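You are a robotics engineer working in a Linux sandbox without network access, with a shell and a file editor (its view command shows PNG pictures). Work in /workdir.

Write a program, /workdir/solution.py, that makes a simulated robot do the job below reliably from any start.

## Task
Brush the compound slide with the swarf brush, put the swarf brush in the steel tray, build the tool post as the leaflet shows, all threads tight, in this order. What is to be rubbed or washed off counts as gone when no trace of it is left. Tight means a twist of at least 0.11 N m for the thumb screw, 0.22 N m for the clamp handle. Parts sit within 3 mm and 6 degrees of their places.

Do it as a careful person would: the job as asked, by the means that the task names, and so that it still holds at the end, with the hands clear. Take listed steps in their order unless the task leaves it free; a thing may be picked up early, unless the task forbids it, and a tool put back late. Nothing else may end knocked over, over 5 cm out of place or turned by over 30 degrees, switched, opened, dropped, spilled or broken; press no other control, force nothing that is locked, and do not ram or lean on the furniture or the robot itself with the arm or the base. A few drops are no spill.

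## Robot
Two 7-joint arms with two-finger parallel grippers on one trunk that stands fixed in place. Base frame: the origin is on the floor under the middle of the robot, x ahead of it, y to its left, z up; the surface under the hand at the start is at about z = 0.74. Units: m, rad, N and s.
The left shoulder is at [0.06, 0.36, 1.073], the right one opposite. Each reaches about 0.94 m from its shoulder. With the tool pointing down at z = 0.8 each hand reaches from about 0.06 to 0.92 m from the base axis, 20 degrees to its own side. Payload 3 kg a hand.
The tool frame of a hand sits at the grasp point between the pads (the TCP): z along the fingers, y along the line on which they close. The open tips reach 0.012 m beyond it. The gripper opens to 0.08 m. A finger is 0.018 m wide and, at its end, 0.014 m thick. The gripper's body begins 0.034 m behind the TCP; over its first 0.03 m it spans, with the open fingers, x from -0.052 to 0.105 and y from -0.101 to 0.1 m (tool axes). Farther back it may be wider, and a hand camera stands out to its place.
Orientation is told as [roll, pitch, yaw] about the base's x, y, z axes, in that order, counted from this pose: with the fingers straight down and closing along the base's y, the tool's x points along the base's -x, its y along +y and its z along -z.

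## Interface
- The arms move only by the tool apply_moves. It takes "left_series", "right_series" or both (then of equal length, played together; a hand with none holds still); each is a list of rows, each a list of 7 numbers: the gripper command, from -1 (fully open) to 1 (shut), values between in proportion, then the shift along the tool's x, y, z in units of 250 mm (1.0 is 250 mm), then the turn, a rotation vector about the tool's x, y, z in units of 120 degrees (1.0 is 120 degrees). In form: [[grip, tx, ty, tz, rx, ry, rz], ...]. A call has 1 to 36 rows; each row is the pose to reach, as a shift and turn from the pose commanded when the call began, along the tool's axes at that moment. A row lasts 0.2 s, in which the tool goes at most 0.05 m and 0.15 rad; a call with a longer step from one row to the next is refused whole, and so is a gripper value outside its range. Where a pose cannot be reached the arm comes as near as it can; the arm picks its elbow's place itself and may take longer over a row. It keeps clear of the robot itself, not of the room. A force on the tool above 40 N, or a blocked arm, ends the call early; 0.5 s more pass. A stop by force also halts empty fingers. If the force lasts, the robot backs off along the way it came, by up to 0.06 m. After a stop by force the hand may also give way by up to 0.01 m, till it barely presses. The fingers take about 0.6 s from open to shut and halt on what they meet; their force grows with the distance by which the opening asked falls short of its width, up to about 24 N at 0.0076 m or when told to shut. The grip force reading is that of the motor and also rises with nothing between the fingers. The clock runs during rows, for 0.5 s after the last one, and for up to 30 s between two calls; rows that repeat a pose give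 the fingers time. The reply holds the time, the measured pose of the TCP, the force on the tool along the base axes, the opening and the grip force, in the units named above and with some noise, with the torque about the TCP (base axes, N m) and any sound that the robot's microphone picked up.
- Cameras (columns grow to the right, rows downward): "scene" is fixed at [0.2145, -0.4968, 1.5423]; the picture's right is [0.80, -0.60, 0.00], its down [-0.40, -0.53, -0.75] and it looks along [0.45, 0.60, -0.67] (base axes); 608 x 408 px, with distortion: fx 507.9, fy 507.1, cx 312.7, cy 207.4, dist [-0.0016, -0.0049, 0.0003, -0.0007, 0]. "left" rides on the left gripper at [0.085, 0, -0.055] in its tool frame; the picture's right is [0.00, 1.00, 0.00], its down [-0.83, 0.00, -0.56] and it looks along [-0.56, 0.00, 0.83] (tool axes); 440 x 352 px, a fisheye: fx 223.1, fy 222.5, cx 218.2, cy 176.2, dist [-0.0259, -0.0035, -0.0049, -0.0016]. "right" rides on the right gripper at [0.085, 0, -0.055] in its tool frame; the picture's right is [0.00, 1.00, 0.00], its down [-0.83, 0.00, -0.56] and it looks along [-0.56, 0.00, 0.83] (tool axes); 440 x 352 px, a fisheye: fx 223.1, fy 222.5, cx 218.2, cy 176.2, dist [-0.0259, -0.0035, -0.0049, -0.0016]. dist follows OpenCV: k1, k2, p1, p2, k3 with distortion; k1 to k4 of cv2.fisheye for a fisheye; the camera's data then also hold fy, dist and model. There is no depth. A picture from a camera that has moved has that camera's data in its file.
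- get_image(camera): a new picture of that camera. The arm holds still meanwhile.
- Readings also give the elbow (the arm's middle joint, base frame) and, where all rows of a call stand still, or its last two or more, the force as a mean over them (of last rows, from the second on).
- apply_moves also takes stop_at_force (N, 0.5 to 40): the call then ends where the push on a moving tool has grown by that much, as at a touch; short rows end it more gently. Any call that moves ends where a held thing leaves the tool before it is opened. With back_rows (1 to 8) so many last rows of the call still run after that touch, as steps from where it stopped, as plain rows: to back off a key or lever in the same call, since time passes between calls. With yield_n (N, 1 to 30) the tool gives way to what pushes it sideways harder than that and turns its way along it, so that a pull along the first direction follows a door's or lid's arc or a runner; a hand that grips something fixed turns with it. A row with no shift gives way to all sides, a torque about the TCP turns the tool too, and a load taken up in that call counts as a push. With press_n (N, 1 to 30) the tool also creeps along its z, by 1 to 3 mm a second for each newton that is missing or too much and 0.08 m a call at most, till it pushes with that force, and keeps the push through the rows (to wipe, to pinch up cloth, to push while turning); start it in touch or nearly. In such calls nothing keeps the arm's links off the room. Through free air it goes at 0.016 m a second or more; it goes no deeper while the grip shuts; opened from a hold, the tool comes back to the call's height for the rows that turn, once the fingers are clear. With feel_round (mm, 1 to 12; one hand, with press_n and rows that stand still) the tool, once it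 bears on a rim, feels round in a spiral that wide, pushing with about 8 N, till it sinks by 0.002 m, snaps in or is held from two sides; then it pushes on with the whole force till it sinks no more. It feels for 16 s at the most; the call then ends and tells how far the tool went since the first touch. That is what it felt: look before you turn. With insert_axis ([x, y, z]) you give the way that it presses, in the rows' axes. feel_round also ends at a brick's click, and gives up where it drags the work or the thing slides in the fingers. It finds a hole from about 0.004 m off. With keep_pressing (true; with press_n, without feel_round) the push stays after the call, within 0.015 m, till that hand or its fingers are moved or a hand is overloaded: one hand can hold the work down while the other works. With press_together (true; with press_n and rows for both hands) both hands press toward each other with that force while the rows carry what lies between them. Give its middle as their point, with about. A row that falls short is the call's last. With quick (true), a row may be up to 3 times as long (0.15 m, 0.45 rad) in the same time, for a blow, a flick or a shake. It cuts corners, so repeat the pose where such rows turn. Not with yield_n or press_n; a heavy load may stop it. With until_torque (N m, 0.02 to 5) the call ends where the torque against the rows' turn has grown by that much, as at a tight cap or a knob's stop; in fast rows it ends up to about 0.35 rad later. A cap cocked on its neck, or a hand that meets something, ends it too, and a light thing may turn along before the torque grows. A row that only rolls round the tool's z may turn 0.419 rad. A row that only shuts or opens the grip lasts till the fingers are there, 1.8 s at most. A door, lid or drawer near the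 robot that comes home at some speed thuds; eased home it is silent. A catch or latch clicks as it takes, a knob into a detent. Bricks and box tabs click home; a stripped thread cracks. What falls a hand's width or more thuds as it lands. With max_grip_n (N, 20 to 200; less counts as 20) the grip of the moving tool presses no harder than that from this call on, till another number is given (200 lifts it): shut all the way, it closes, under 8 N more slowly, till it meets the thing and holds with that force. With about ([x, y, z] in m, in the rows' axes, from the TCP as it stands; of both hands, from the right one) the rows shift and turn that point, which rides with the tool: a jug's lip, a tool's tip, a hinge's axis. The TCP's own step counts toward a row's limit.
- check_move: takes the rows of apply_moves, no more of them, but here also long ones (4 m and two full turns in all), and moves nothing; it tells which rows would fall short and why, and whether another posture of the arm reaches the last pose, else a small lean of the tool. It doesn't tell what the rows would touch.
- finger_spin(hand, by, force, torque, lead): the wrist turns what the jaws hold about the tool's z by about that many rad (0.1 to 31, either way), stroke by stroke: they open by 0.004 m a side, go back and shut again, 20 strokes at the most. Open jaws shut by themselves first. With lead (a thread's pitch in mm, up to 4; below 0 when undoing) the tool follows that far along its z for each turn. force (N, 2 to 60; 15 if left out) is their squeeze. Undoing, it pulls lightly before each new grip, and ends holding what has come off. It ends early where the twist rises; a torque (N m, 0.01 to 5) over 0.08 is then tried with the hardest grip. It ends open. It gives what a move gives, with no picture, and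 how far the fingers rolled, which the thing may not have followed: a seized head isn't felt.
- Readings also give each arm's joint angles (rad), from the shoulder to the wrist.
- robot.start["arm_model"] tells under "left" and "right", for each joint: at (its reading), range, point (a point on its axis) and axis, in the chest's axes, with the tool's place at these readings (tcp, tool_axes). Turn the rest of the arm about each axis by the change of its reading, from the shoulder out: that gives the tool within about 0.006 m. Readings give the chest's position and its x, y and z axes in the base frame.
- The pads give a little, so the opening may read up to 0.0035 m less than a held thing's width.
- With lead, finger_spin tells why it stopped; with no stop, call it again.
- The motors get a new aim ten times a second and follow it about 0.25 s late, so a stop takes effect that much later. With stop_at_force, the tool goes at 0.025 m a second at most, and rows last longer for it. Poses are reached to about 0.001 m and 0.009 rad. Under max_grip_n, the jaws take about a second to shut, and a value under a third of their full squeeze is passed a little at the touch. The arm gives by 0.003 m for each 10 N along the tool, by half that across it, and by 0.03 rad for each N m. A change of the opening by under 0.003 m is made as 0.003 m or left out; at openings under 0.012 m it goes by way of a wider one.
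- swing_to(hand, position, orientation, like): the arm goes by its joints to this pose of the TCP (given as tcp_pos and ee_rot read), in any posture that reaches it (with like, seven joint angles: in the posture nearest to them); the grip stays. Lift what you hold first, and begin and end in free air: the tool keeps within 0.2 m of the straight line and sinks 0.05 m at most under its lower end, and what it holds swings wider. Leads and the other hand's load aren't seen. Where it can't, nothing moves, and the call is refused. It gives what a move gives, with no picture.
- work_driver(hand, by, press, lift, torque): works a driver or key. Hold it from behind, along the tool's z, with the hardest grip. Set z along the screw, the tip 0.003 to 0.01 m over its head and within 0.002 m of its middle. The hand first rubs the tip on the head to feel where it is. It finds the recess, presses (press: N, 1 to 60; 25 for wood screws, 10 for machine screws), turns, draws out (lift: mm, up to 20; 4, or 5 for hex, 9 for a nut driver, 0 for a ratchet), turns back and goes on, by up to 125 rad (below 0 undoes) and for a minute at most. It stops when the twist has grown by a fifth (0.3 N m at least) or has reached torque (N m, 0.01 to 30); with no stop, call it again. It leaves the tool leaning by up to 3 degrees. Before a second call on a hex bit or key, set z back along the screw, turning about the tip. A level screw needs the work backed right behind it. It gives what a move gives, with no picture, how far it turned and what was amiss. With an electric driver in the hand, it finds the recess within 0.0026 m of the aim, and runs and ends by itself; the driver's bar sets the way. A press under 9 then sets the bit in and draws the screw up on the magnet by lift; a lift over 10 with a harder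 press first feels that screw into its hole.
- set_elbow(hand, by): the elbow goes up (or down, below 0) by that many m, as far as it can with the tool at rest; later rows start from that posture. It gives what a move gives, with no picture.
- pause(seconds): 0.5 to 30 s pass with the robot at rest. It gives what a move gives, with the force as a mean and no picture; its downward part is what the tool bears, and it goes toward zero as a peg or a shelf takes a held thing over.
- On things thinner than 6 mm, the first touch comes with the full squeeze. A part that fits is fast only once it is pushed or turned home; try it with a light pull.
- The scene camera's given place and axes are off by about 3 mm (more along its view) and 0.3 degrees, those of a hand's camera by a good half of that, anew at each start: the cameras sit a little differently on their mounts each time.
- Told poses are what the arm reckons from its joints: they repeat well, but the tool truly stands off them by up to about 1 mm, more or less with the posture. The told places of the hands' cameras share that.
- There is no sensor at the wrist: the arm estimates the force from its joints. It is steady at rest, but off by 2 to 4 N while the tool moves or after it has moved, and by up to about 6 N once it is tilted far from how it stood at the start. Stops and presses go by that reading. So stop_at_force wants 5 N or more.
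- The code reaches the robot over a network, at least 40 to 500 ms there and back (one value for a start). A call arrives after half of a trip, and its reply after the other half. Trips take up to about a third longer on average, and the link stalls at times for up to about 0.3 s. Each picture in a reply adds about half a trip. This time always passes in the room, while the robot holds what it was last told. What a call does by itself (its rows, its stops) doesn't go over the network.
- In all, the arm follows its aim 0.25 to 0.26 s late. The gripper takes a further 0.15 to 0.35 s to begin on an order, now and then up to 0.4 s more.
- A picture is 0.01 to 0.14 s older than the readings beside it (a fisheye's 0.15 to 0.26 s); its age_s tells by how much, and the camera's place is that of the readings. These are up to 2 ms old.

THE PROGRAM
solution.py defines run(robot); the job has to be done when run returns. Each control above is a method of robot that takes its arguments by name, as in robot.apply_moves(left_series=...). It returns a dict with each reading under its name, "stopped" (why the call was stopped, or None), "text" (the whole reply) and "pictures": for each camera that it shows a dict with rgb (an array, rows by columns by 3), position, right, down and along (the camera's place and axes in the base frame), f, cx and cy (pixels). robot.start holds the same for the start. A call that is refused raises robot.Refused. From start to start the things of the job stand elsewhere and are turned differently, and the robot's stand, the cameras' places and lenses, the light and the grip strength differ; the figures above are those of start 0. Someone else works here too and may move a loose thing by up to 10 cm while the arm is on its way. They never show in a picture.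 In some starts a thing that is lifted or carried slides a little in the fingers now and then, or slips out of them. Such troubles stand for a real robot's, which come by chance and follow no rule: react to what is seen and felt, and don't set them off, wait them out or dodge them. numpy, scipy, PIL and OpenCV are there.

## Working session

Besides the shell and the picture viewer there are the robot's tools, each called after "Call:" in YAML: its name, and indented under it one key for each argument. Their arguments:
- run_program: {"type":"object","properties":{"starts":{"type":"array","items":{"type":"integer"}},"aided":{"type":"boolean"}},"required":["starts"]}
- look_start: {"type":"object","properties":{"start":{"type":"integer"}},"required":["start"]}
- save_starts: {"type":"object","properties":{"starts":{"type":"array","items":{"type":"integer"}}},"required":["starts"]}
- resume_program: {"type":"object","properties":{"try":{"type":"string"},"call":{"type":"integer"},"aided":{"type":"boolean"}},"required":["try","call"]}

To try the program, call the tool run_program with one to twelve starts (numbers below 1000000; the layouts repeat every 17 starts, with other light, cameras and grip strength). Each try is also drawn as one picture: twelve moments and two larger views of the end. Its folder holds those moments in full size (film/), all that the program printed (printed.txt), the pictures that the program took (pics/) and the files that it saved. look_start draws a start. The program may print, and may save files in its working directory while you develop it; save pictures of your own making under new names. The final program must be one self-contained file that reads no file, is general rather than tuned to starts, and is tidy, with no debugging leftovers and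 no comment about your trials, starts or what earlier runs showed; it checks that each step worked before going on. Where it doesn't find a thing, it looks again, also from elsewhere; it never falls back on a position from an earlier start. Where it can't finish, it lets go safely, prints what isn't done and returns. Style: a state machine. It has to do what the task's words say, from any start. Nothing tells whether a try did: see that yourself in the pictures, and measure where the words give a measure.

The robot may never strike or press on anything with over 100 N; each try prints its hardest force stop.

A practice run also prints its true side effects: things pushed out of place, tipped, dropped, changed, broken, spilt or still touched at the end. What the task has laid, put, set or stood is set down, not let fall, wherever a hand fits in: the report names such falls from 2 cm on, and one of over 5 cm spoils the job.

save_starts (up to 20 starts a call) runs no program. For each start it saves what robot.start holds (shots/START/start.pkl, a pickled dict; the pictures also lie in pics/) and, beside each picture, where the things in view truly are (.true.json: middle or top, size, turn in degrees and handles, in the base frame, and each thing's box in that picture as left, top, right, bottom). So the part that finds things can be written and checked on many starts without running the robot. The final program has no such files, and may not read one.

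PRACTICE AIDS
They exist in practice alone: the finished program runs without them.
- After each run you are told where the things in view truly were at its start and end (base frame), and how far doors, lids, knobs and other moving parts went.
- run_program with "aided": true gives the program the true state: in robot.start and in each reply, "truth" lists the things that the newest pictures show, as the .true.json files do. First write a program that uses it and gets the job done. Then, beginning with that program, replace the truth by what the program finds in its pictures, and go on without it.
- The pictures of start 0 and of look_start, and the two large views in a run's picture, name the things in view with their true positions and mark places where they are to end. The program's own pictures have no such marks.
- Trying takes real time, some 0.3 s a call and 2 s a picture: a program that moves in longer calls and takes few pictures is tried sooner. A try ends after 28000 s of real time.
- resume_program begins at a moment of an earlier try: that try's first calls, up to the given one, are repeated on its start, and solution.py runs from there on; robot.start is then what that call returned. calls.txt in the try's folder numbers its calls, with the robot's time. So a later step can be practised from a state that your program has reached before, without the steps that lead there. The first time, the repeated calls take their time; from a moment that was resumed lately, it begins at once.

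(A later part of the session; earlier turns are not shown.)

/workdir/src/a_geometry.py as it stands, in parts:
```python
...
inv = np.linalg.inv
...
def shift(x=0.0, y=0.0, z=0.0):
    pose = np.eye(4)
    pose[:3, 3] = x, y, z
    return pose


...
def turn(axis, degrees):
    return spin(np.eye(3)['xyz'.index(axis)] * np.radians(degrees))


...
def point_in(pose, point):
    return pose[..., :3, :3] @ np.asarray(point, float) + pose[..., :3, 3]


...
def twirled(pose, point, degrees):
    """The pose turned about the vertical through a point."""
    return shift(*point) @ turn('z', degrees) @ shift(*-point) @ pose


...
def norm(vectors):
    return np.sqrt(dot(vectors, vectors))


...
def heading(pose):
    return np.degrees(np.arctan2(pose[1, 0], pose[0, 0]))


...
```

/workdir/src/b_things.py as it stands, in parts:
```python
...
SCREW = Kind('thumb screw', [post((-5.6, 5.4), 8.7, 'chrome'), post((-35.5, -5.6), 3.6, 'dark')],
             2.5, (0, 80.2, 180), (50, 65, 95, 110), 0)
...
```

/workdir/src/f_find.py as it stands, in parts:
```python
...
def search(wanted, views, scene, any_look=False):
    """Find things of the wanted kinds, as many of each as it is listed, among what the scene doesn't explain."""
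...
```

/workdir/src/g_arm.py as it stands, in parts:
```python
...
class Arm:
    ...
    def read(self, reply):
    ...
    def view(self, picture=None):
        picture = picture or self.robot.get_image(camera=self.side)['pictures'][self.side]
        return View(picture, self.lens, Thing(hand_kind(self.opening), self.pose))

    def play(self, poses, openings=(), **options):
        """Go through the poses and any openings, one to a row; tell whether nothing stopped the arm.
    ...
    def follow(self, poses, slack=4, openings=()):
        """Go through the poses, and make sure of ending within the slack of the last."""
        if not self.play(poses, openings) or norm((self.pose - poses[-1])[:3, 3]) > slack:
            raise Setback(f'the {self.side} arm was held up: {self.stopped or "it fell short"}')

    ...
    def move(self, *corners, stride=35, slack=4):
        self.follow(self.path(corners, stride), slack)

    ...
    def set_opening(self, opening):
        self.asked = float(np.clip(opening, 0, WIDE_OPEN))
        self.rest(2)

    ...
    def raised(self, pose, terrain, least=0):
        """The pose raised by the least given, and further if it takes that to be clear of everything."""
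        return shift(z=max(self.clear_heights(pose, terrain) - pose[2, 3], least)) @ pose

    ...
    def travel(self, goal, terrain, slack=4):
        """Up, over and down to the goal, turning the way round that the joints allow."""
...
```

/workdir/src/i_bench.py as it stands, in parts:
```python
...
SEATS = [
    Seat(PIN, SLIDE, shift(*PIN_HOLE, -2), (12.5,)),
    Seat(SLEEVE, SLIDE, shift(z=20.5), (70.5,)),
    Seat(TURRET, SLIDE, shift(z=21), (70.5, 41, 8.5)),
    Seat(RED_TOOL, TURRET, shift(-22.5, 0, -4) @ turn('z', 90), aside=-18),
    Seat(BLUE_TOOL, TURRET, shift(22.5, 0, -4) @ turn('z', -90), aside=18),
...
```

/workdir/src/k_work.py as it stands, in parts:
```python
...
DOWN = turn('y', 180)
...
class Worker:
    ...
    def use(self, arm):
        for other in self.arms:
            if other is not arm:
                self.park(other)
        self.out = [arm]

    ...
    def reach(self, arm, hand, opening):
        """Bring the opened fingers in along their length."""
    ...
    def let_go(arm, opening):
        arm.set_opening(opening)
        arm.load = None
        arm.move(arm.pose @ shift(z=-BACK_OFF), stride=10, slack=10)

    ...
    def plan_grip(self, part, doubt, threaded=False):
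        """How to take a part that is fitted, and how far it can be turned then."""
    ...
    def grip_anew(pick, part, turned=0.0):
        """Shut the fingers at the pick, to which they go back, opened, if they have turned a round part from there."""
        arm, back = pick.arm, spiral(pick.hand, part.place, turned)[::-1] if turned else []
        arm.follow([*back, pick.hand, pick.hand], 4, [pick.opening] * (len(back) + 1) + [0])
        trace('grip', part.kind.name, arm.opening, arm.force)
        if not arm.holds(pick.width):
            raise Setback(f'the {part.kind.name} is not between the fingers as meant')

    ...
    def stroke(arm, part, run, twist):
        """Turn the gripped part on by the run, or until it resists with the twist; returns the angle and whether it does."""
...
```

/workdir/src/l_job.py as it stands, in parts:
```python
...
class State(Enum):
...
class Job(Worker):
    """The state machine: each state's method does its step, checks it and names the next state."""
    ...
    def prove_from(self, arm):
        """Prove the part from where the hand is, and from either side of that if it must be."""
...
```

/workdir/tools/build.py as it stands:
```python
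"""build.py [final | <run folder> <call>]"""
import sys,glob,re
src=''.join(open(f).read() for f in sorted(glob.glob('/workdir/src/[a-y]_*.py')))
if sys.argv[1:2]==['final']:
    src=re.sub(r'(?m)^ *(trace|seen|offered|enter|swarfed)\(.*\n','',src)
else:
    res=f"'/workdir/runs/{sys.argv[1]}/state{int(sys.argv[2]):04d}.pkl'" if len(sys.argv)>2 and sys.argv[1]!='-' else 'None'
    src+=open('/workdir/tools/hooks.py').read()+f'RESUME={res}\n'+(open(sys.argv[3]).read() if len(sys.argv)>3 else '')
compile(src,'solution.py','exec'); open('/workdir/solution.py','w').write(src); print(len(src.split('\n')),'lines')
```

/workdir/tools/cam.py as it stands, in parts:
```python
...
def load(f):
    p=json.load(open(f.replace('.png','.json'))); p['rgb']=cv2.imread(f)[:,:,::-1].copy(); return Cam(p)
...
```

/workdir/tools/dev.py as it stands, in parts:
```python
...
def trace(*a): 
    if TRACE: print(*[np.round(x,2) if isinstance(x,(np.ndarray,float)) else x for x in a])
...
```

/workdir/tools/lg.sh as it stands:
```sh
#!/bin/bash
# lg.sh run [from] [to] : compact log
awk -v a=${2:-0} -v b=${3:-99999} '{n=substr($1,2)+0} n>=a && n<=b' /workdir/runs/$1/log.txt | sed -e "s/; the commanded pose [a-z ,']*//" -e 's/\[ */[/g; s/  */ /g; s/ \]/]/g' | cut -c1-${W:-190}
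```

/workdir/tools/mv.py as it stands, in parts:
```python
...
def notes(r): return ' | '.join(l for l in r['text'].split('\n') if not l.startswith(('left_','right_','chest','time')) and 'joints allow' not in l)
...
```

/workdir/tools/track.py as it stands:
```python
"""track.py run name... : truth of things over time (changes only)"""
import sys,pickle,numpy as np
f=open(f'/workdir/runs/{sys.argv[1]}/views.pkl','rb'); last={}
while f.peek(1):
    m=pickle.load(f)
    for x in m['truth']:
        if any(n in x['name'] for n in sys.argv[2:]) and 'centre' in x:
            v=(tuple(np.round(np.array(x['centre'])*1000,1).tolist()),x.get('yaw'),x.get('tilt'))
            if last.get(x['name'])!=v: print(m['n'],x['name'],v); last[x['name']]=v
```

```bash
cd /workdir; sed -n '/^class Terrain/,/^def /p' src/*.py | head -60; W=200 tools/lg.sh 028_start5 404 545 | grep -v "truth\|confirm" | head -90
```

```text
class Terrain:
    """The height of the things' tops over each square millimetre round a middle point."""
    HALF = np.array([350, 700])

    def __init__(self, middle, things):
        self.corner = np.round(middle[:2]) - self.HALF
        self.top = np.zeros(2 * self.HALF, np.float32)
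        self.widened = {0: self.top}
        for shape in (shape for thing in things for shape in thing.shapes()):
            corners = shape.corners()[:, :2] - self.corner
            low, high = (np.clip(c, 0, 2 * self.HALF).astype(int) for c in (corners.min(0), corners.max(0) + 1))
            top = self.top[low[0]:high[0], low[1]:high[1]]
            if shape.form == 'block' and min(shape.half[:2]) > 100 and shape.pose[2, 2] > 0.9999:
                outline = cv2.convexHull(np.int32(np.round(corners - low)[:, ::-1]))
                np.maximum(top, cv2.fillConvexPoly(top * 0, outline, shape.pose[2, 3] + shape.half[2]), out=top)
            elif top.size:
                starts = np.dstack([*np.mgrid[low[0]:high[0], low[1]:high[1]], np.full(top.shape, 2000.0)])
                near, far = shape.span(starts + (*self.corner, 0), -UP)
                np.maximum(top, np.where(near < far, 2000 - near, 0), out=top)

    def height(self, points, margin=0):
        """The highest top within the margin of each point."""
        if margin not in self.widened:
            disc = np.hypot(*np.mgrid[-margin:margin + 1, -margin:margin + 1]) <= margin + 0.3
            self.widened[margin] = cv2.dilate(self.top, disc.astype(np.uint8))
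        cells = np.clip(points[..., :2] - self.corner + 0.5, 0, 2 * self.HALF - 1).astype(int)
        return self.widened[margin][cells[..., 0], cells[..., 1]]

    def settled(self, kind, poses):
        """The poses moved straight up or down until the thing touches."""
        solid = kind.skin[0][kind.skin[2] != 'shade']
        points = apply(poses, solid[thinned(len(solid), 250)])
        poses = poses.copy()
        poses[:, 2, 3] += (self.height(points) - points[..., 2]).max(1)
        return poses


def thinned(count, most):
[404 861s] seat spacing collar 0.59 0.18 [-0.06 0.02 -0.38 -0.07 -0.17 -0.]
[404 861s] ==== FIT clamp handle real 1158s
[404 861s] pick clamp handle right cost 3.32 at pick 0.19 flaw 0.07 arrival 2.96 tilt 19.7 grasp [-4.5 0. 12.04] [0.5 0. -0.87] 28.0 41.1
[412 888s] pick clamp handle right cost 3.24 at pick 0.2 flaw 0.07 arrival 2.96 tilt 20.06 grasp [-4.5 0. 12.04] [0.5 0. -0.87] 28.0 41.1
[416 897s] reached [-0.19 -0.2 0.33]
[417 898s] grip clamp handle 26.9 for 28.0 [1.6 -0.6 3.6]
[418 900s] drop goal 3.09 [769.11 134.74 866.38] tilt 30.01 run 60 lift 0
[420 904s] hold clamp handle kept 0.33 slid 0.35 [0.11 -0.15 -0.54] opening 26.9
[422 911s] sank stopped in row 18 [1.01 -0.4 -0.17] [1.2 -1.1 0.5] 26.9
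[423 911s] hold clamp handle kept 0.33 slid 0.35 [0.16 0.42 -0.49] opening 26.9
[424 914s] stroke clamp handle 0.22 60 60.1 torque [0.5 0.04 0.31] force [7.2 -1.2 -2.7] None
[428 920s] seat clamp handle 0.68 0.09 [0.06 -0.03 -0.12 -0.01 -0.08 0.03]
[428 920s] ==== CLAMP clamp handle real 1223s
[428 920s] plan stroke left 2.92 tilt 0.0 run 180 opening 41.1 [-0. 0. -5.25] 180.0
[433 942s] reached [-0.32 0.14 0.41]
[434 943s] grip clamp handle 28.0 [-1.4 1.7 -0.2]
[436 946s] stroke clamp handle 0.28 180 180.44 torque [-0.18 -0.17 -0.09] force [2.4 1.7 -1.3] None
[440 952s] seat clamp handle 0.65 0.46 [0.19 -0.07 -0.92 0.37 -0.04 -0.13]
[440 952s] lever lag -0.13 turned 0.67 skew -0.25
[440 952s] plan stroke left 0.92 tilt 0.0 run 180 opening 41.1 [-0. 0. -3.75] 0.0
[445 971s] reached [0.25 0.11 -0.16]
[446 973s] grip clamp handle 27.6 [-0.9 0.6 0.8]
[448 976s] stroke clamp handle 0.28 180 180.32 torque [-0.16 -0.08 -0.05] force [5.1 -1. -0.6] None
[452 982s] seat clamp handle 0.53 0.37 [0.19 -0.43 -0.88 0.46 0.15 0.02]
[452 982s] lever lag 0.02 turned 1.17 skew 0.24
[452 982s] plan stroke left 0.92 tilt 0.0 run 180 opening 41.1 [-0. 0. -3.75] 180.0
[457 1002s] reached [0.26 0.44 0.27]
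[458 1003s] grip clamp handle 27.6 [-0.8 2.9 -1.]
[460 1007s] stroke clamp handle 0.28 180 180.15 torque [-0.15 -0.14 -0.28] force [3.2 1.5 0.4] None
[464 1012s] seat clamp handle 0.66 0.45 [0.09 -0.18 -0.59 0.41 0. 1.08]
[464 1012s] lever lag 1.08 turned 1.67 skew -0.22
[464 1012s] plan stroke left 0.92 tilt 0.0 run 180 opening 41.1 [-0. 0. -2.25] 0.0
[469 1032s] reached [-0.35 -0.22 -0.21]
[470 1034s] grip clamp handle 27.6 [0. 0.8 -0.8]
[472 1037s] stroke clamp handle 0.28 180 179.97 torque [0.28 -0.18 -0.26] force [2.4 -1.4 -2.] None
[476 1042s] seat clamp handle 0.56 0.35 [0.09 -0.3 -0.92 0.48 -0.41 -0.7]
[476 1042s] lever lag -0.7 turned 2.17 skew 0.07
[476 1042s] plan stroke left 0.92 tilt 0.0 run 180 opening 41.1 [-0. 0. -0.75] 180.0
[481 1062s] reached [-0.15 0.17 -0.08]
[482 1063s] grip clamp handle 27.6 [-1. 1.9 -0.8]
[484 1066s] stroke clamp handle 0.28 180 180.21 torque [-0.17 -0.09 -0.19] force [1.6 1.7 -1.2] None
[488 1072s] seat clamp handle 0.65 0.46 [0.13 -0.32 -0.53 0.47 -0.19 2.4]
[488 1072s] lever lag 2.4 turned 2.67 skew 0.04
[488 1072s] plan stroke left 0.92 tilt 0.0 run 180 opening 41.1 [-0. 0. -0.75] 0.0
[493 1091s] reached [-0.19 -0.16 -0.06]
[494 1093s] grip clamp handle 27.6 [-2.8 -0.5 -1.6]
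[496 1096s] stroke clamp handle 0.28 180 180.54 torque [-0.04 -0.08 -0.09] force [5.6 -1.5 -0.3] None
[500 1102s] seat clamp handle 0.56 0.36 [0.32 -0.23 -0.47 0.32 0.8 0.91]
[500 1102s] lever lag 0.91 turned 3.17 skew 0.28
[500 1102s] plan stroke left 0.92 tilt 0.0 run 180 opening 41.1 [-0. 0. 1.25] 180.0
[505 1121s] reached [0.01 -0.17 0.07]
[506 1123s] grip clamp handle 27.6 [-0.7 -1.3 -1.2]
[508 1126s] stroke clamp handle 0.28 180 179.97 torque [-0.09 -0.21 0.03] force [-1.1 -1.1 -2.5] None
[512 1131s] seat clamp handle 0.67 0.46 [0.18 -0.12 -0.02 0.37 0.31 1.52]
[512 1131s] lever lag 1.52 turned 3.67 skew 0.22
[512 1131s] plan stroke left 0.92 tilt 0.0 run 180 opening 41.1 [-0. 0. 1.25] 0.0
[517 1150s] reached [0.18 -0.54 -0.2]
[518 1152s] grip clamp handle 27.6 [-1.8 0.2 -0.4]
[519 1154s] !! stopped in row 8 (left hand): the torque grew by the amount asked8 (left hand): the torque grew by the amount asked; the commanded pose is now the measured one
[519 1154s] stroke clamp handle 0.28 180 159.74 torque [-0.08 -0.13 -0.01] force [-0.2 0.4 -2.2] stopped in row 8 (left hand): the torque grew by the amount asked
[523 1160s] seat clamp handle 0.44 0.28 [0.2 -0.26 -0.35 0.02 0.09 1.24]
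[523 1160s] lever lag 1.24 turned 4.12 skew 0.22
[523 1160s] plan stroke left 0.92 tilt 0.0 run 180 opening 41.1 [-0. 0. 3.25] 180.0
[528 1179s] reached [-0.13 -0.17 -0.1]
[529 1180s] grip clamp handle 27.6 [0.7 0.5 0.]
[530 1181s] !! stopped in row 2 (left hand): the torque grew by the amount asked2 (left hand): the torque grew by the amount asked; the commanded pose is now the measured one
[530 1181s] stroke clamp handle 0.28 45 8.25 torque [-0.07 -0.38 -0.11] force [-0.6 -0.4 -0.6] stopped in row 2 (left hand): the torque grew by the amount asked
[534 1187s] seat clamp handle 0.47 0.43 [0.03 0.08 0.18 -0.02 0.31 -2.51]
[534 1187s] lever lag -2.51 turned 4.14 skew -0.37
[534 1187s] plan stroke left 0.92 tilt 0.0 run 180 opening 41.1 [-0. 0. 3.25] 180.0
[538 1200s] reached [-0.07 0.02 0.2]
[539 1202s] grip clamp handle 27.6 [-0.3 1. -3.9]
[540 1204s] !! stopped in row 3 (left hand): the torque grew by the amount asked3 (left hand): the torque grew by the amount asked; the commanded pose is now the measured one
[540 1204s] stroke clamp handle 0.4 45 42.06 torque [-0.05 -0.2 -0.32] force [-2.5 1.6 -1.5] stopped in row 3 (left hand): the torque grew by the amount asked
[544 1209s] seat clamp handle 0.43 0.4 [0.18 0.16 0.41 0.15 0.14 1.03]
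[544 1209s] lever lag 1.03 turned 4.25 skew -0.01
[544 1209s] ==== INSPECT real 1599s
```

```bash
cd /workdir; ls runs | tr '\n' ' '; for r in runs/02[5-7]*; do echo $r $(grep -c "stroke" $r/log.txt); done; W=150 tools/lg.sh 028_start5 226 361 | grep "stroke\|turned\|skew" | sed 's/stopped in row.*/STOP/' | cut -c1-120 | head -60
```

```text
002_start1 003_start0 004_start3 005_start0 006_start0 007_start0 008_start0 009_start0 010_start0 011_start0 012_start0 013_start0 014_start0 015_start0 016_start0 017_start17 017_start18 018_start19 018_start20 018_start21 018_start22 018_start23 018_start24 018_start25 018_start26 019_start27 019_start28 019_start29 019_start30 019_start31 019_start32 019_start33 020_start0 021_start0 022_start0 023_start0 023_start1 023_start3 023_start5 024_start3 025_start3 026_start3 027_start0 027_start1 027_start3 027_start5 028_start0 028_start10 028_start12 028_start5 runs/025_start3 0
runs/026_start3 0
runs/027_start0 114
runs/027_start1 0
runs/027_start3 18
runs/027_start5 114
[226 512s] plan stroke left 2.0 tilt 0.03 run 75 opening 31.1 [-0. 0. 3.] 180.0
[232 527s] stroke thumb screw 0.13 75 8.42 torque [-0.01 -0.19 -0.03] force [-1. -2.3 -1.1] STOP
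[232 527s] turned 0.02 STOP
[234 530s] stroke thumb screw 0.13 75 9.91 torque [-0.29 -0.11 -0.07] force [-1.6 -0.6 -1.9] STOP
[234 530s] turned 0.05 STOP
[236 534s] stroke thumb screw 0.13 75 75.17 torque [-0.08 -0.03 -0.22] force [0.4 1.3 -1.7] None
[236 534s] turned 0.26 
[238 538s] stroke thumb screw 0.13 75 47.61 torque [-0.19 0.1 -0.07] force [0.2 1.1 -1.8] STOP
[238 538s] turned 0.39 STOP
[240 542s] stroke thumb screw 0.13 75 74.94 torque [-0.32 -0.19 -0.1] force [0.1 1.9 0.1] None
[240 542s] turned 0.6 
[242 547s] stroke thumb screw 0.13 75 75.17 torque [0.01 -0.4 -0.1] force [-1.1 -3.3 -2.9] None
[242 547s] turned 0.81 
[244 551s] stroke thumb screw 0.13 75 75.0 torque [-0.44 -0.27 -0.09] force [-1.3 2.1 -0.2] None
[244 551s] turned 1.02 
[246 555s] stroke thumb screw 0.13 75 75.34 torque [0.08 -0.16 -0.06] force [2.3 -3. -2.9] None
[246 555s] turned 1.23 
[248 559s] stroke thumb screw 0.13 75 75.29 torque [0.02 -0.11 -0.06] force [1.1 -3. -0.1] None
[248 559s] turned 1.44 
[250 564s] stroke thumb screw 0.13 75 75.23 torque [-0.21 -0.28 -0.15] force [0.2 -0.8 -0.3] None
[250 564s] turned 1.64 
[252 568s] stroke thumb screw 0.13 75 75.06 torque [0.12 -0.02 -0.07] force [0.6 0.1 -3.2] None
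[252 568s] turned 1.85 
[254 573s] stroke thumb screw 0.13 75 75.17 torque [0.07 -0.27 -0.05] force [-1.8 -2.3 -1.7] None
[254 573s] turned 2.06 
[256 577s] stroke thumb screw 0.13 75 75.11 torque [0.01 -0.14 -0.1] force [-0.9 -2.9 -2.2] None
[256 577s] turned 2.27 
[258 581s] stroke thumb screw 0.13 75 21.31 torque [0.01 -0.04 -0.22] force [-0.9 0.5 -2.8] STOP
[258 581s] turned 2.33 STOP
[260 585s] stroke thumb screw 0.13 75 75.4 torque [-0.09 -0.02 -0.06] force [0.6 -2.8 -2.6] None
[260 585s] turned 2.54 
[262 589s] stroke thumb screw 0.13 75 75.17 torque [-0.02 -0.14 -0.12] force [-0.8 -0.5 -0.7] None
[262 589s] turned 2.75 
[264 594s] stroke thumb screw 0.13 75 75.17 torque [-0.14 -0.05 -0.09] force [0.9 -2.2 -2.1] None
[264 594s] turned 2.96 
[266 598s] stroke thumb screw 0.13 75 71.79 torque [-0.09 -0.16 -0.15] force [-1.8 1.3 -2.9] STOP
[266 598s] turned 3.16 STOP
[268 602s] stroke thumb screw 0.13 75 39.76 torque [-0.21 -0.08 -0.1] force [-1.3 1.3 -2.8] STOP
[268 602s] turned 3.27 STOP
[270 606s] stroke thumb screw 0.13 75 75.0 torque [0.08 -0.15 0.] force [0.1 -1.1 -0.7] None
[270 606s] turned 3.48 
[272 611s] stroke thumb screw 0.13 75 74.89 torque [-0.22 -0.06 -0.1] force [1.8 0.7 -1.6] None
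[272 611s] turned 3.68 
[274 616s] stroke thumb screw 0.13 75 75.0 torque [-0.25 -0.03 -0.17] force [-0.1 1.1 -0.7] None
[274 616s] turned 3.89 
[276 620s] stroke thumb screw 0.13 75 74.77 torque [-0.15 -0.25 -0.01] force [3.1 1.2 -2.2] None
[276 620s] turned 4.1 
[278 623s] stroke thumb screw 0.13 75 14.73 torque [-0.13 -0.2 -0.13] force [-3.6 -0.1 -0.6] STOP
[278 623s] turned 4.14 STOP
[280 627s] stroke thumb screw 0.13 75 8.48 torque [0.01 -0.25 -0.14] force [-0.5 -2.8 -0.8] STOP
[280 627s] turned 4.16 STOP
[282 630s] stroke thumb screw 0.17 75 4.76 torque [-0.12 -0.2 -0.11] force [-3. -0.3 -1.7] STOP
[282 630s] turned 4.18 STOP
[284 633s] stroke thumb screw 0.21 75 17.19 torque [-0.07 -0.19 -0.27] force [-2.7 -2.2 -0.4] STOP
[284 633s] turned 4.22 STOP
[286 637s] stroke thumb screw 0.26 75 61.71 torque [0.06 0.05 -0.16] force [-1.6 -1.5 -1.] STOP
[286 637s] turned 4.4 STOP
[288 640s] stroke thumb screw 0.06 -25 -9.97 torque [-0.01 -0.21 -0.01] force [0. 3.9 -0.4] STOP
[291 645s] stroke thumb screw 0.1 -25 -25.15 torque [0.02 -0.13 -0.1] force [-1.9 0.6 -0.8] None
[326 709s] plan stroke left 4.15 tilt 0.01 run 90 opening 27.2 [-0. 0. 5.5] 180.0
```

```bash
cd /workdir; W=150 tools/lg.sh 027_start5 | grep "stroke" | cut -c1-130 | sed -n 1,30p; python3 - <<'E'
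import re
for r in ('027_start0','027_start5'):
    out=[]
    for l in open(f'/workdir/runs/{r}/log.txt'):
        if 'plan stroke' in l: out.append('\n')
        elif ' stroke thumb' in l: out.append(l.split('screw')[1].split('torque')[0].strip()[:16])
    print(r,' | '.join(out)[:1800])
E
```

```text
[270 625s] plan stroke left 2.0 tilt 0.06 run 75 opening 31.1 [-0. 0. 3.] 180.0
[277 641s] stroke thumb screw 75 twist -0.01 torque -0.19 force [0.2 0.1 -0.1]
[281 647s] stroke thumb screw 75 twist -0.01 torque -0.13 force [-0.8 0.1 0.1]
[285 654s] stroke thumb screw 75 twist -0.02 torque -0.14 force [0.1 0. 0.]
[289 660s] stroke thumb screw 75 twist -0.01 torque -0.08 force [0.6 0.5 -0.1]
[293 667s] stroke thumb screw 75 twist -0.02 torque -0.11 force [0.4 0.1 0.]
[297 673s] stroke thumb screw 75 twist -0.02 torque -0.09 force [0. 0.4 0.]
[301 680s] stroke thumb screw 75 twist -0.01 torque -0.09 force [0.1 0.4 -0.1]
[305 686s] stroke thumb screw 75 twist -0.01 torque -0.25 force [0. 0.3 0.1]
[309 693s] stroke thumb screw 75 twist -0.01 torque -0.05 force [0. 0.1 0.2]
[313 700s] stroke thumb screw 75 twist -0.02 torque -0.08 force [0.5 0.3 -0.1]
[317 707s] stroke thumb screw 75 twist -0.01 torque 0.0 force [0.1 0. 0.1]
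[321 714s] stroke thumb screw 75 twist -0.01 torque -0.24 force [-0.2 -0.4 -0.1]
[325 720s] stroke thumb screw 75 twist -0.02 torque -0.09 force [0.2 0. -0.1]
[329 727s] stroke thumb screw 75 twist -0.02 torque -0.08 force [0.1 0.2 0.1]
[333 734s] stroke thumb screw 75 twist -0.02 torque -0.14 force [0.3 0.2 0.1]
[337 740s] stroke thumb screw 75 twist -0.03 torque -0.23 force [0.3 0.4 0.]
[341 746s] stroke thumb screw 75 twist -0.01 torque -0.2 force [-0.2 0.4 0.]
[345 753s] stroke thumb screw 75 twist -0.01 torque -0.09 force [0.5 0.4 0.1]
[349 760s] stroke thumb screw 75 twist -0.02 torque 0.03 force [0.2 0.3 -0.1]
[353 767s] stroke thumb screw 75 twist -0.02 torque -0.11 force [1.6 0.8 1.4]
[357 773s] stroke thumb screw 75 twist 0.12 torque -0.07 force [3.2 2.2 0.7]
[361 780s] stroke thumb screw 75 twist -0.09 torque -0.16 force [1.5 1.9 -0.8]
[365 787s] stroke thumb screw 75 twist -0.01 torque -0.09 force [2.3 0.9 -0.1]
[369 793s] stroke thumb screw 75 twist -0.18 torque -0.2 force [3.4 0.3 0.2]
[373 800s] stroke thumb screw 75 twist 0.06 torque 0.0 force [2. 1.7 0.8]
[377 807s] stroke thumb screw 75 twist 0.03 torque 0.04 force [0.7 2.3 0.6]
[381 814s] stroke thumb screw 75 twist 0.16 torque 0.12 force [3. 2.8 1.2]
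[385 820s] stroke thumb screw 75 twist -0.02 torque -0.14 force [2.1 2. 0.9]
[389 827s] stroke thumb screw 75 twist 0.22 torque 0.08 force [2.4 1.2 0.9]
027_start0 
 | 75 twist -0.01 | 75 twist -0.03 | 75 twist -0.01 | 75 twist -0.02 | 75 twist 0.0 | 75 twist -0.01 | 75 twist -0.03 | 75 twist -0.01 | 75 twist -0.05 | 75 twist -0.06 | 75 twist -0.01 | 75 twist -0.02 | 75 twist -0.02 | 75 twist -0.01 | 75 twist -0.03 | 75 twist -0.02 | 75 twist -0.02 | 75 twist -0.05 | 75 twist -0.05 | 75 twist 0.09 | 75 twist 0.06 | 75 twist 0.11 | 75 twist 0.07 | 75 twist -0.02 | 75 twist 0.17 | 75 twist 0.05 | 75 twist 0.04 | 75 twist -0.13 | 75 twist 0.07 | 
 | 75 twist -0.01 | 75 twist -0.03 | 75 twist -0.01 | 75 twist 0.0 | 75 twist -0.01 | 75 twist -0.05 | 75 twist -0.03 | 75 twist -0.03 | 75 twist -0.01 | 75 twist 0.02 | 75 twist -0.01 | 75 twist -0.02 | 75 twist -0.01 | 75 twist -0.03 | 75 twist -0.01 | 75 twist -0.03 | 75 twist -0.02 | 75 twist 0.01 | 75 twist -0.03 | 75 twist 0.13 | 75 twist 0.08 | 75 twist 0.04 | 75 twist 0.03 | 75 twist 0.02 | 75 twist 0.03 | 75 twist 0.03 | 75 twist 0.01 | 75 twist 0.02 | 75 twist -0.01 | 
 | 90 twist -0.04 | 90 twist -0.05 | 90 twist -0.07 | 90 twist -0.01 | 90 twist 0.03 | 90 twist -0.01 | 90 twist -0.09 | 90 twist -0.01 | 90 twist 0.0 | 90 twist 0.0 | 90 twist -0.06 | 90 twist -0.05 | 90 twist -0.04 | 90 twist -0.05 | 90 twist -0.05 | 90 twist -0.04 | 90 twist 0.18 | 90 twist -0.04 | 90 twist 0.03 | 90 twist -0.06 | 90 twist 0.04 | 90 twist 0.03 | 90 twist 0.06 | 90 twist 0.05 | 90 twist 0.05 | 
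 | 75 twist -0.01 | 75 twist -0.02 | 75 twist 0.0 | 75 twist 0.05 | 75 twist 0.04 | 75 twist -0.02 | 75 twist 0.03 | 75 twist -0.02 | 75 twist -0.03 | 75 twist -0.11 | 75 twist 0.04 | 75 twist -0.01 | 75 twist 0.05 | 75 twist 0.01 | 75 twist 0.04 | 75 twist -0.1 | 75 twist -0.04 | 75 twist 0.02 | 75 twist 0.0 | 75 twist 0.03 | 75 twist 0.1 | 75 twist 0.12 | 75 twist 0.23 | 
 | 
 | 

027_start5 
 | 75 twist -0.01 | 75 twist -0.01 | 75 twist -0.02 | 75 twist -0.01 | 75 twist -0.02 | 75 twist -0.02 | 75 twist -0.01 | 75 twist -0.01 | 75 twist -0.01 | 75 twist -0.02 | 75 twist -0.01 | 75 twist -0.01 | 75 twist -0.02 | 75 twist -0.02 | 75 twist -0.02 | 75 twist -0.03 | 75 twist -0.01 | 75 twist -0.01 | 75 twist -0.02 | 75 twist -0.02 | 75 twist 0.12 | 75 twist -0.09 | 75 twist -0.01 | 75 twist -0.18 | 75 twist 0.06 | 75 twist 0.03 | 75 twist 0.16 | 75 twist -0.02 | 75 twist 0.22 | 
 | 90 twist -0.02 | 90 twist -0.01 | 90 twist -0.02 | 90 twist -0.02 | 90 twist 0.0 | 90 twist -0.01 | 90 twist -0.01 | 90 twist -0.01 | 90 twist -0.02 | 90 twist -0.02 | 90 twist -0.01 | 90 twist -0.02 | 90 twist 0.0 | 90 twist -0.02 | 90 twist -0.01 | 90 twist 0.05 | 90 twist 0.13 | 90 twist -0.1 | 90 twist 0.09 | 90 twist 0.07 | 90 twist -0.04 | 90 twist 0.05 | 90 twist -0.08 | 90 twist 0.03 | 90 twist -0.06 | 
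 | 90 twist -0.01 | 90 twist -0.01 | 90 twist -0.01 | 90 twist -0.01 | 90 twist -0.01 | 90 twist 0.04 | 90 twist -0.02 | 90 twist -0.01 | 90 twist -0.02 | 90 twist -0.03 | 90 twist -0.02 | 90 twist -0.01 | 90 twist -0.02 | 90 twist -0.02 | 90 twist -0.01 | 90 twist 0.01 | 90 twist -0.03 | 90 twist 0.01 | 90 twist 0.02 | 90 twist -0.01 | 90 twist -0.03 | 90 twist -0.1 | 90 twist 0.05 | 90 twist 0.04 | 90 twist -0.11 | 
 | 75 twist -0.09 | 75 twist -0.08 | 75 twist 0.04 | 75 twist -0.03 | 75 twist 0.06 | 75 twist 0.03 | 75 twist 0.03 | 75 twist -0.01 | 75 twist 0.04 | 75 twist -0.03 | 75 twist -0.02 | 75 twist 0.0 | 75 twist -0.05 | 75 twist -0.01 | 75 twist -0.03 | 75 twist 0.01 | 75 twist -0.03 | 75 twist -0.06 | 75 twist -0.05 | 75 twist 0.06 | 75 twist 0.02 | 75 twist -0.07 | 75 twist 0.07 | 75 twist 0.09 | 75 twist 0.08 | 75 twist 0.04 | 75 twist 0.06 | 75 twist 0.01 | 75 t
```

```bash
cd /workdir; python3 - <<'E'
import re
for r in ('028_start0','028_start10','028_start5'):
    out=[];t=0
    for l in open(f'/workdir/runs/{r}/log.txt'):
        m=re.search(r'stroke (thumb screw|clamp handle) (\S+) (\S+) (\S+) torque \[(.*?)\]',l)
        if '==== ' in l and ('SCREW' in l or 'CLAMP' in l): out.append('\n'); t=0
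        if m: t+=float(m[4])/360; out.append(f"{m[2]}:{float(m[4]):.0f}/{m[3]}({m[5].split()[2]})@{t:.2f}")
    print(r,' '.join(out))
E
python3 tools/track.py 028_start5 'thumb screw' 'red turning tool' 'tool turret' | cut -c1-230 | tail -32; python3 - <<'E'
import pickle
f=open('/workdir/runs/028_start5/views.pkl','rb')
try:
    while 1: d=pickle.load(f)
except EOFError: pass
for x in d['truth']:
    if x['name'] in('clamp handle','thumb screw','compound slide'): print({k:v for k,v in x.items() if 'box' not in k})
E
```

```text
028_start0 
 0.13:90/90(0.05)@0.25 0.13:14/90(0.08)@0.29 0.13:91/90(0.1)@0.54 0.13:61/90(0.15)@0.71 0.13:90/90(0.07)@0.96 0.13:17/90(0.08)@1.01 0.13:90/90(0.07)@1.26 0.13:15/90(0.18)@1.30 0.13:6/90(0.18)@1.32 0.13:16/90(0.08)@1.36 0.13:90/90(0.07)@1.61 0.13:16/90(0.1)@1.66 0.13:90/90(0.01)@1.91 0.13:34/90(0.09)@2.00 0.13:90/90(0.02)@2.25 0.13:90/90(-0.11)@2.50 0.13:8/90(-0.02)@2.52 0.13:11/90(0.04)@2.56 0.13:37/90(0.13)@2.66 0.13:9/90(0.)@2.68 0.13:90/90(-0.01)@2.93 0.13:90/90(0.13)@3.18 0.13:6/90(0.01)@3.20 0.13:82/90(0.14)@3.43 0.13:90/90(0.07)@3.68 0.13:90/90(-0.17)@3.93 0.13:20/90(0.03)@3.98 0.13:52/90(0.05)@4.13 0.06:-2/-25(0.06)@4.12 0.1:-25/-25(0.18)@4.05 
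 0.13:29/90(-0.12)@0.08 0.13:15/90(-0.12)@0.12 0.17:9/90(-0.04)@0.15 0.21:90/90(0.05)@0.40 0.26:34/90(-0.01)@0.49 0.13:2/90(-0.05)@0.50 0.06:-1/-25(0.02)@0.50 0.1:-4/-25(0.06)@0.49 0.13:-7/-25(0.03)@0.47 0.16:-25/-25(-0.14)@0.40 0.22:60/60(0.01)@0.56 
 0.28:180/180(-0.27)@0.50 0.28:180/180(-0.02)@1.00 0.28:180/180(0.07)@1.50 0.28:181/180(0.12)@2.00 0.28:45/45(-0.09)@2.13 0.28:45/45(0.19)@2.26 0.28:45/45(0.13)@2.38 0.28:45/45(0.09)@2.51 0.28:45/45(0.13)@2.63 0.28:45/45(-0.03)@2.76 0.28:45/45(0.)@2.88 0.28:45/45(-0.14)@3.01 0.28:45/45(0.04)@3.13 0.28:45/45(0.08)@3.26 0.28:44/45(0.18)@3.38 0.4:45/45(-0.06)@3.51
028_start10 
 0.13:90/90(-0.09)@0.25 0.13:59/90(0.03)@0.41 0.13:10/90(0.05)@0.44 0.13:90/90(-0.07)@0.69 0.13:90/90(-0.02)@0.94 0.13:90/90(0.)@1.19 0.13:90/90(-0.1)@1.45 0.13:90/90(-0.07)@1.70 0.13:20/90(-0.12)@1.75 0.13:90/90(0.04)@2.00 0.13:90/90(-0.08)@2.25 0.13:6/90(0.03)@2.27 0.13:53/90(-0.12)@2.42 0.13:82/90(-0.07)@2.64 0.13:44/90(0.07)@2.77 0.13:26/90(-0.06)@2.84 0.13:90/90(-0.12)@3.09 0.13:90/90(0.)@3.34 0.13:90/90(-0.06)@3.59 0.13:90/90(0.03)@3.84 0.13:70/90(-0.07)@4.03 0.13:3/90(-0.09)@4.04 0.17:7/90(-0.06)@4.06 0.21:5/90(0.)@4.08 0.26:90/90(-0.04)@4.32 0.13:11/90(-0.11)@4.35 0.06:-2/-25(-0.03)@4.35 0.1:-4/-25(0.)@4.34 0.13:-3/-25(0.01)@4.33 0.16:-21/-25(-0.23)@4.27 0.22:60/60(-0.28)@4.44
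028_start5 
 0.13:8/75(-0.03)@0.02 0.13:10/75(-0.07)@0.05 0.13:75/75(-0.22)@0.26 0.13:48/75(-0.07)@0.39 0.13:75/75(-0.1)@0.60 0.13:75/75(-0.1)@0.81 0.13:75/75(-0.09)@1.02 0.13:75/75(-0.06)@1.23 0.13:75/75(-0.06)@1.44 0.13:75/75(-0.15)@1.64 0.13:75/75(-0.07)@1.85 0.13:75/75(-0.05)@2.06 0.13:75/75(-0.1)@2.27 0.13:21/75(-0.22)@2.33 0.13:75/75(-0.06)@2.54 0.13:75/75(-0.12)@2.75 0.13:75/75(-0.09)@2.96 0.13:72/75(-0.15)@3.16 0.13:40/75(-0.1)@3.27 0.13:75/75(0.)@3.48 0.13:75/75(-0.1)@3.68 0.13:75/75(-0.17)@3.89 0.13:75/75(-0.01)@4.10 0.13:15/75(-0.13)@4.14 0.13:8/75(-0.14)@4.16 0.17:5/75(-0.11)@4.18 0.21:17/75(-0.27)@4.22 0.26:62/75(-0.16)@4.40 0.06:-10/-25(-0.01)@4.37 0.1:-25/-25(-0.1)@4.30 
 0.13:32/90(-0.28)@0.09 0.13:11/90(-0.14)@0.12 0.17:90/90(0.03)@0.37 0.21:8/90(-0.33)@0.39 0.26:56/90(-0.18)@0.55 0.13:34/90(-0.22)@0.64 0.06:-3/-25(0.07)@0.63 0.1:-12/-25(0.05)@0.60 0.13:-9/-25(0.01)@0.58 0.16:-25/-25(-0.1)@0.51 0.22:60/60(0.31)@0.67 
 0.28:180/180(-0.09)@0.50 0.28:180/180(-0.05)@1.00 0.28:180/180(-0.28)@1.50 0.28:180/180(-0.26)@2.00 0.28:180/180(-0.19)@2.50 0.28:181/180(-0.09)@3.00 0.28:180/180(0.03)@3.50 0.28:160/180(-0.01)@3.95 0.28:8/45(-0.11)@3.97 0.4:42/45(-0.32)@4.09
500 thumb screw ((748.0, 156.0, 825.0), 171.0, 0)
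500 thumb screw ((717.0, -114.0, 762.0), -143.0, 80)
500 thumb screw ((857.0, -303.0, 747.0), 58.0, 80)
512 thumb screw ((660.0, 136.0, 776.0), -165.0, 0)
512 thumb screw ((748.0, 156.0, 825.0), 171.0, 0)
512 thumb screw ((717.0, -114.0, 762.0), -143.0, 80)
512 thumb screw ((857.0, -303.0, 747.0), 58.0, 80)
523 thumb screw ((660.0, 136.0, 776.0), -165.0, 0)
523 thumb screw ((748.0, 156.0, 825.0), 171.0, 0)
523 thumb screw ((717.0, -114.0, 762.0), -143.0, 80)
523 thumb screw ((857.0, -303.0, 747.0), 58.0, 80)
534 thumb screw ((660.0, 136.0, 776.0), -165.0, 0)
534 thumb screw ((748.0, 156.0, 825.0), 171.0, 0)
534 thumb screw ((717.0, -114.0, 762.0), -143.0, 80)
534 thumb screw ((857.0, -303.0, 747.0), 58.0, 80)
544 tool turret ((771.0, 133.0, 802.0), 0.0, 0)
544 thumb screw ((660.0, 136.0, 776.0), -165.0, 0)
544 thumb screw ((748.0, 156.0, 825.0), 171.0, 0)
544 thumb screw ((717.0, -114.0, 762.0), -143.0, 80)
544 thumb screw ((857.0, -303.0, 747.0), 58.0, 80)
547 thumb screw ((660.0, 136.0, 776.0), -165.0, 0)
547 thumb screw ((748.0, 156.0, 825.0), 171.0, 0)
547 thumb screw ((717.0, -114.0, 762.0), -143.0, 80)
547 thumb screw ((857.0, -303.0, 747.0), 58.0, 80)
549 thumb screw ((660.0, 136.0, 776.0), -165.0, 0)
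549 thumb screw ((748.0, 156.0, 825.0), 171.0, 0)
549 thumb screw ((717.0, -114.0, 762.0), -143.0, 80)
549 thumb screw ((857.0, -303.0, 747.0), 58.0, 80)
551 thumb screw ((660.0, 136.0, 776.0), -165.0, 0)
551 thumb screw ((748.0, 156.0, 825.0), 171.0, 0)
551 thumb screw ((717.0, -114.0, 762.0), -143.0, 80)
551 thumb screw ((857.0, -303.0, 747.0), 58.0, 80)
{'name': 'compound slide', 'centre': [0.77, 0.074, 0.803], 'size': [0.211, 0.07, 0.097], 'yaw': -90.0, 'tilt': 0, 'foot_top_z': [0.755, 0.852]}
{'name': 'thumb screw', 'centre': [0.66, 0.136, 0.776], 'size': [0.018, 0.018, 0.042], 'yaw': -165.0, 'tilt': 0, 'foot_top_z': [0.755, 0.797]}
{'name': 'thumb screw', 'centre': [0.748, 0.156, 0.825], 'size': [0.018, 0.018, 0.042], 'yaw': 171.0, 'tilt': 0, 'foot_top_z': [0.804, 0.846]}
{'name': 'thumb screw', 'centre': [0.717, -0.114, 0.762], 'size': [0.018, 0.018, 0.042], 'yaw': -143.0, 'tilt': 80, 'foot_top_z': [0.748, 0.776]}
{'name': 'thumb screw', 'centre': [0.857, -0.303, 0.747], 'size': [0.018, 0.018, 0.042], 'yaw': 58.0, 'tilt': 80, 'foot_top_z': [0.731, 0.763]}
{'name': 'clamp handle', 'centre': [0.797, 0.154, 0.868], 'size': [0.094, 0.028, 0.054], 'yaw': 37.0, 'tilt': 0, 'foot_top_z': [0.841, 0.895]}
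```

```bash
cd /workdir; W=160 tools/lg.sh 028_start5 | grep "====\|SETB"; cat > /tmp/x4.py <<'E'

def _yaw(arm, t):
    arm.view(); c = t.place
    xs = [x for x in _D['truth'] if x['name'] == t.kind.name]
    x = min(xs, key=lambda x: norm(np.array(x['centre']) * 1000 - c)) if xs else {}
    rest = [(y['name'][:8], y['centre'], y['yaw']) for y in _D['truth'] if y['name'] in ('tool turret', 'red turning tool', 'compound slide')]
    return x.get('yaw'), x.get('centre'), x.get('now', ''), rest

def _stair(pick, part, start, shut, n, first):
    arm, level, hist = pick.arm, first, []
    for i in range(n):
        arm.follow([start] * 3, 4, [pick.opening] * 2 + [0 if shut else pick.opening])
        free = arm.play([twirled(start, part.place, -a) for a in (7, 14, 21)], until_torque=level)
        hist.append((round(level, 3), not free)); level = max(level + (-0.015 if free else 0.015) * (2 if i < 5 else 1), 0.02)
    arm.set_opening(pick.opening)
    trace('STAIR', part.kind.name, 'shut' if shut else 'open', np.mean([h[0] for h in hist[5:]]).round(3), ' '.join(f"{l}{'*' if s else ''}" for l, s in hist))

def _spins(pick, part, start, cases):
    arm = pick.arm
    for k in cases:
        arm.asked = pick.opening; arm.move(start)
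        try:
            r = arm.robot.finger_spin(hand=arm.side, **k); arm.aim = None; arm.read(r)
            trace('SPIN', k, notes(r['text']), 'rolled', heading(arm.pose @ inv(start)), 'open', arm.opening, _yaw(arm, part))
        except arm.robot.Refused as e: trace('refused', e)

def _screw_test(self):
    seat = next(s for s in SEATS if s.kind is SCREW); screw = self.bench.fitted[seat]
    pick, run = self.plan_grip(screw, self.doubt, threaded=True); arm = pick.arm
    self.reach(arm, pick.hand, pick.opening)
    trace('YAW0', _yaw(arm, screw))
    mid = twirled(pick.hand, screw.place, -25)
    arm.move(twirled(pick.hand, screw.place, -60)); arm.set_opening(0); arm.move(pick.hand)
    trace('undone 60', _yaw(arm, screw))
    for k in range(3):
        for a in range(10, 61, 10):
            arm.move(twirled(pick.hand, screw.place, -a)); trace('step', k * 60 + a, arm.torque[2], _yaw(arm, screw))
        arm.set_opening(pick.opening); trace('opened', _yaw(arm, screw)); arm.move(pick.hand); arm.set_opening(0)
    arm.set_opening(pick.opening); arm.move(mid)
    _stair(pick, screw, mid, False, 25, 0.1)
    _stair(pick, screw, mid, True, 25, 0.24)
    trace('after stair', _yaw(arm, screw))
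    arm.move(pick.hand); angle = 0
    for k in range(3):
        self.grip_anew(pick, screw, angle); angle, _ = self.stroke(arm, screw, run, 1); trace('fast', _yaw(arm, screw))
    arm.set_opening(pick.opening)
    _spins(pick, screw, mid, [dict(by=0.4, force=24, torque=t, lead=1.25) for t in (0.11, 0.15, 0.2, 0.26, 0.35)] + [dict(by=-0.4, force=60, lead=-1.25)] * 2
           + [dict(by=0.4, force=f, lead=1.25) for f in (4, 4, 4, 8, 8, 15, 15, 24, 24)])
    self.let_go(arm, pick.opening)

def _clamp(self):
    seat, handle = self.unproven; arm = self.arms[0]; self.use(arm)
    terrain = self.bench.terrain()
    def at(angle, turned): return shift(*point_in(shift(*handle.place) @ turn('z', angle), (42, 0, 21 - 1.8 * turned))) @ turn('y', -12) @ DOWN
    h0 = heading(handle.pose); total = (3.72 - self.turned[seat]) * 360
    arm.set_opening(0); first = at(h0 + 50, 0)
    arm.travel(arm.raised(first, terrain), terrain); arm.move(first)
    ok = arm.play([at(h0 + 24 - a, max(a, 0) / 360) for a in np.arange(-20, total, 6.5)], stop_at_force=12)
    trace('cranked', ok, arm.stopped, arm.force, _yaw(arm, handle))
    arm.move(shift(z=40) @ arm.pose); arm.set_opening(60)
    y = _yaw(arm, handle)[0]
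    handle.pose = twirled(handle.pose, handle.place, y - h0); self.turned[seat] = 3.72
    self.prove_from(arm)
    pick, run = self.plan_grip(handle, self.doubt, threaded=True); arm = pick.arm
    self.reach(arm, pick.hand, pick.opening); arm.set_opening(0)
    for a in range(10, 151, 10):
        arm.move(twirled(pick.hand, handle.place, -a)); t = _yaw(arm, handle); trace('step', a, arm.torque[2], t)
        if (t[0] - (y - a) + 180) % 360 - 180 > 12: break
    arm.set_opening(pick.opening); t = _yaw(arm, handle); trace('opened', t)
    start = twirled(pick.hand, handle.place, t[0] - y + 10); arm.move(start)
    _stair(pick, handle, start, False, 20, 0.1)
    _stair(pick, handle, start, True, 25, 0.3)
    trace('after stair', _yaw(arm, handle))
    _spins(pick, handle, start, [dict(by=0.4, force=24, torque=t, lead=1.75) for t in (0.15, 0.22, 0.3, 0.4, 0.5)])
    self.let_go(arm, pick.opening)
    handle.pose = twirled(handle.pose, handle.place, _yaw(arm, handle)[0] - heading(handle.pose))
    terrain = self.bench.terrain()
    hand = handle.pose @ shift(70, 29, 26) @ turn('y', -18) @ DOWN @ shift(z=-4)
    arm.travel(arm.raised(hand, terrain, 30), terrain); arm.set_opening(0); arm.move(hand)
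    a = 0
    while a < 70:
        a += 0.5 if a < 15 else 1.5
        p = twirled(hand, handle.place, -a); arm.play([p] * 2, stop_at_force=35)
        f = arm.force @ p[:3, 1]
        trace('push', a, heading(arm.pose @ inv(hand)), 'F', f, 'give', (arm.pose - p)[:3, 3] @ p[:3, 1], _yaw(arm, handle), notes(arm.text) if 'crack' in arm.text else '')
        if f > 28: break
    arm.move(twirled(hand, handle.place, -a + 12)); trace('backed', arm.force, _yaw(arm, handle))
    arm.move(shift(z=40) @ arm.pose); arm.robot.pause(seconds=20); trace('waited', _yaw(arm, handle))
    return State.DONE

def experiment(job):
    try: _screw_test(job)
    except Setback as e: trace('SETBACK', e); return
    job.run()
Job.clamp = _clamp
SEATS[:] = [s for i, s in enumerate(SEATS) if i not in (4, 6, 7, 8)]
E
python3 tools/build.py 028_start5 360 /tmp/x4.py; sed -n 358,362p runs/028_start5/calls.txt | cut -c1-150
```

```text
[0 0s] ==== ORIENT real 0s
[0 0s] ==== SURVEY index pin real 1s
[31 63s] ==== SECURE index pin real 105s
[72 181s] ==== FIT index pin real 199s
[94 228s] ==== FIT centre sleeve real 244s
[117 278s] ==== FIT tool turret real 298s
[140 331s] ==== FIT red tool real 364s
[184 425s] ==== FIT thumb screw real 456s
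[226 512s] ==== SCREW_DOWN thumb screw real 543s
[293 646s] SETBACK a move was refused: row 1 steps farther than a row can; nothing moved
[293 646s] ==== RECOVER thumb screw real 871s
[296 651s] ==== SURVEY thumb screw real 879s
[326 709s] ==== SCREW_DOWN thumb screw real 925s
[360 777s] ==== FIT thrust washer real 1046s
[382 820s] ==== FIT spacing collar real 1107s
[404 861s] ==== FIT clamp handle real 1158s
[428 920s] ==== CLAMP clamp handle real 1223s
[544 1209s] ==== INSPECT real 1599s
[551 1221s] ==== FINISH real 1611s
2428 lines
358 776.8 s apply_moves
359 777.0 s get_image
360 779.2 s apply_moves
361 782.5 s apply_moves
362 782.7 s get_image
```

Call:
resume_program:
  try: "028_start5"
  call: 359
  aided: true

```text
start 5: the program crashed; ended at 1179 s after 223 calls; force stops 0; side effects: none; picture: runs/029_start5/film.png
truly, at the start (base frame, m): swarf brush middle [0.66, 0.3, 0.768], turned -90.0 degrees; compound slide middle [0.77, 0.074, 0.803], turned -90.0 degrees; post tray top [0.745, 0.437, 0.759], turned -90.0 degrees; centre sleeve middle [0.874, 0.077, 0.776], turned -131.0 degrees; tool turret middle [0.851, 0.245, 0.776], turned -26.0 degrees; blue turning tool middle [0.783, 0.347, 0.768], turned -90.0 degrees; red turning tool middle [0.782, -0.085, 0.768], turned 90.0 degrees; thrust washer middle [0.66, -0.143, 0.764], turned -90.0 degrees; spacing collar middle [0.708, 0.011, 0.762], turned 6.0 degrees; thumb screw middle [0.597, 0.018, 0.755], turned 175.0 degrees; thumb screw middle [0.589, -0.182, 0.747], turned -146.0 degrees; thumb screw middle [0.717, -0.114, 0.762], turned -142.0 degrees; thumb screw middle [0.857, -0.303, 0.747], turned 58.0 degrees; clamp handle middle [0.8, -0.16, 0.781], turned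 0.0 degrees; green brush bristles middle [0.66, 0.199, 0.769], turned to 0.6 degrees (shut 0.0, open 50.0)
truly, at the end (base frame, m): swarf brush middle [0.66, 0.3, 0.768], turned -90.0 degrees; compound slide middle [0.77, 0.074, 0.803], turned -90.0 degrees; post tray top [0.745, 0.437, 0.759], turned -90.0 degrees; tool turret middle [0.77, 0.134, 0.802], turned -2.0 degrees; blue turning tool middle [0.783, 0.347, 0.768], turned -90.0 degrees; red turning tool middle [0.772, 0.094, 0.787], turned 44.0 degrees; thrust washer middle [0.66, -0.143, 0.764], turned -90.0 degrees; spacing collar middle [0.708, 0.011, 0.762], turned 6.0 degrees; thumb screw middle [0.66, 0.136, 0.776], turned -165.0 degrees; thumb screw middle [0.748, 0.157, 0.825], turned 123.0 degrees; thumb screw middle [0.717, -0.114, 0.762], turned -142.0 degrees; thumb screw middle [0.857, -0.303, 0.747], turned 58.0 degrees; clamp handle middle [0.801, -0.16, 0.778], turned 0.0 degrees; tool post board middle [0.745, 0.115, 0.755], turned -90.0 degrees; green brush bristles middle [0.66, 0.199, 0.769], turned to 0.6 degrees (shut 0.0, open 50.0); leaflet middle [1.043, 0.16, 0.873], turned -96.0 degrees
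truly, parts that move: green brush bristles turns from 0 (shut) to 50 (open) degrees: 0.6 at the start, 0.6 to 0.6 on the way, 0.6 at the end
Traceback (most recent call last):
  File "solution.py", line 2326, in run
    job.orient = lambda: State[name]; globals().get('experiment', Job.run)(job)
                                      ~~~~~~~~~~~~~~~~~~~~~~~~~~~~~~~~~~~~^^^^^
  File "solution.py", line 2425, in experiment
    job.run()
    ~~~~~~~^^
  File "solution.py", line 2015, in run
    enter(self, state)
    ~~~~~^^^^^^^^^^^^^
  File "solution.py", line 2319, in enter
    with open(f"state{_D['n']:04d}.pkl", 'wb') as f: _P(f).dump((job.__dict__, state.name))
                                                     ~~~~~~~~~~^^^^^^^^^^^^^^^^^^^^^^^^^^^^
AttributeError: Can't get local object 'run.<locals>.<lambda>'
```

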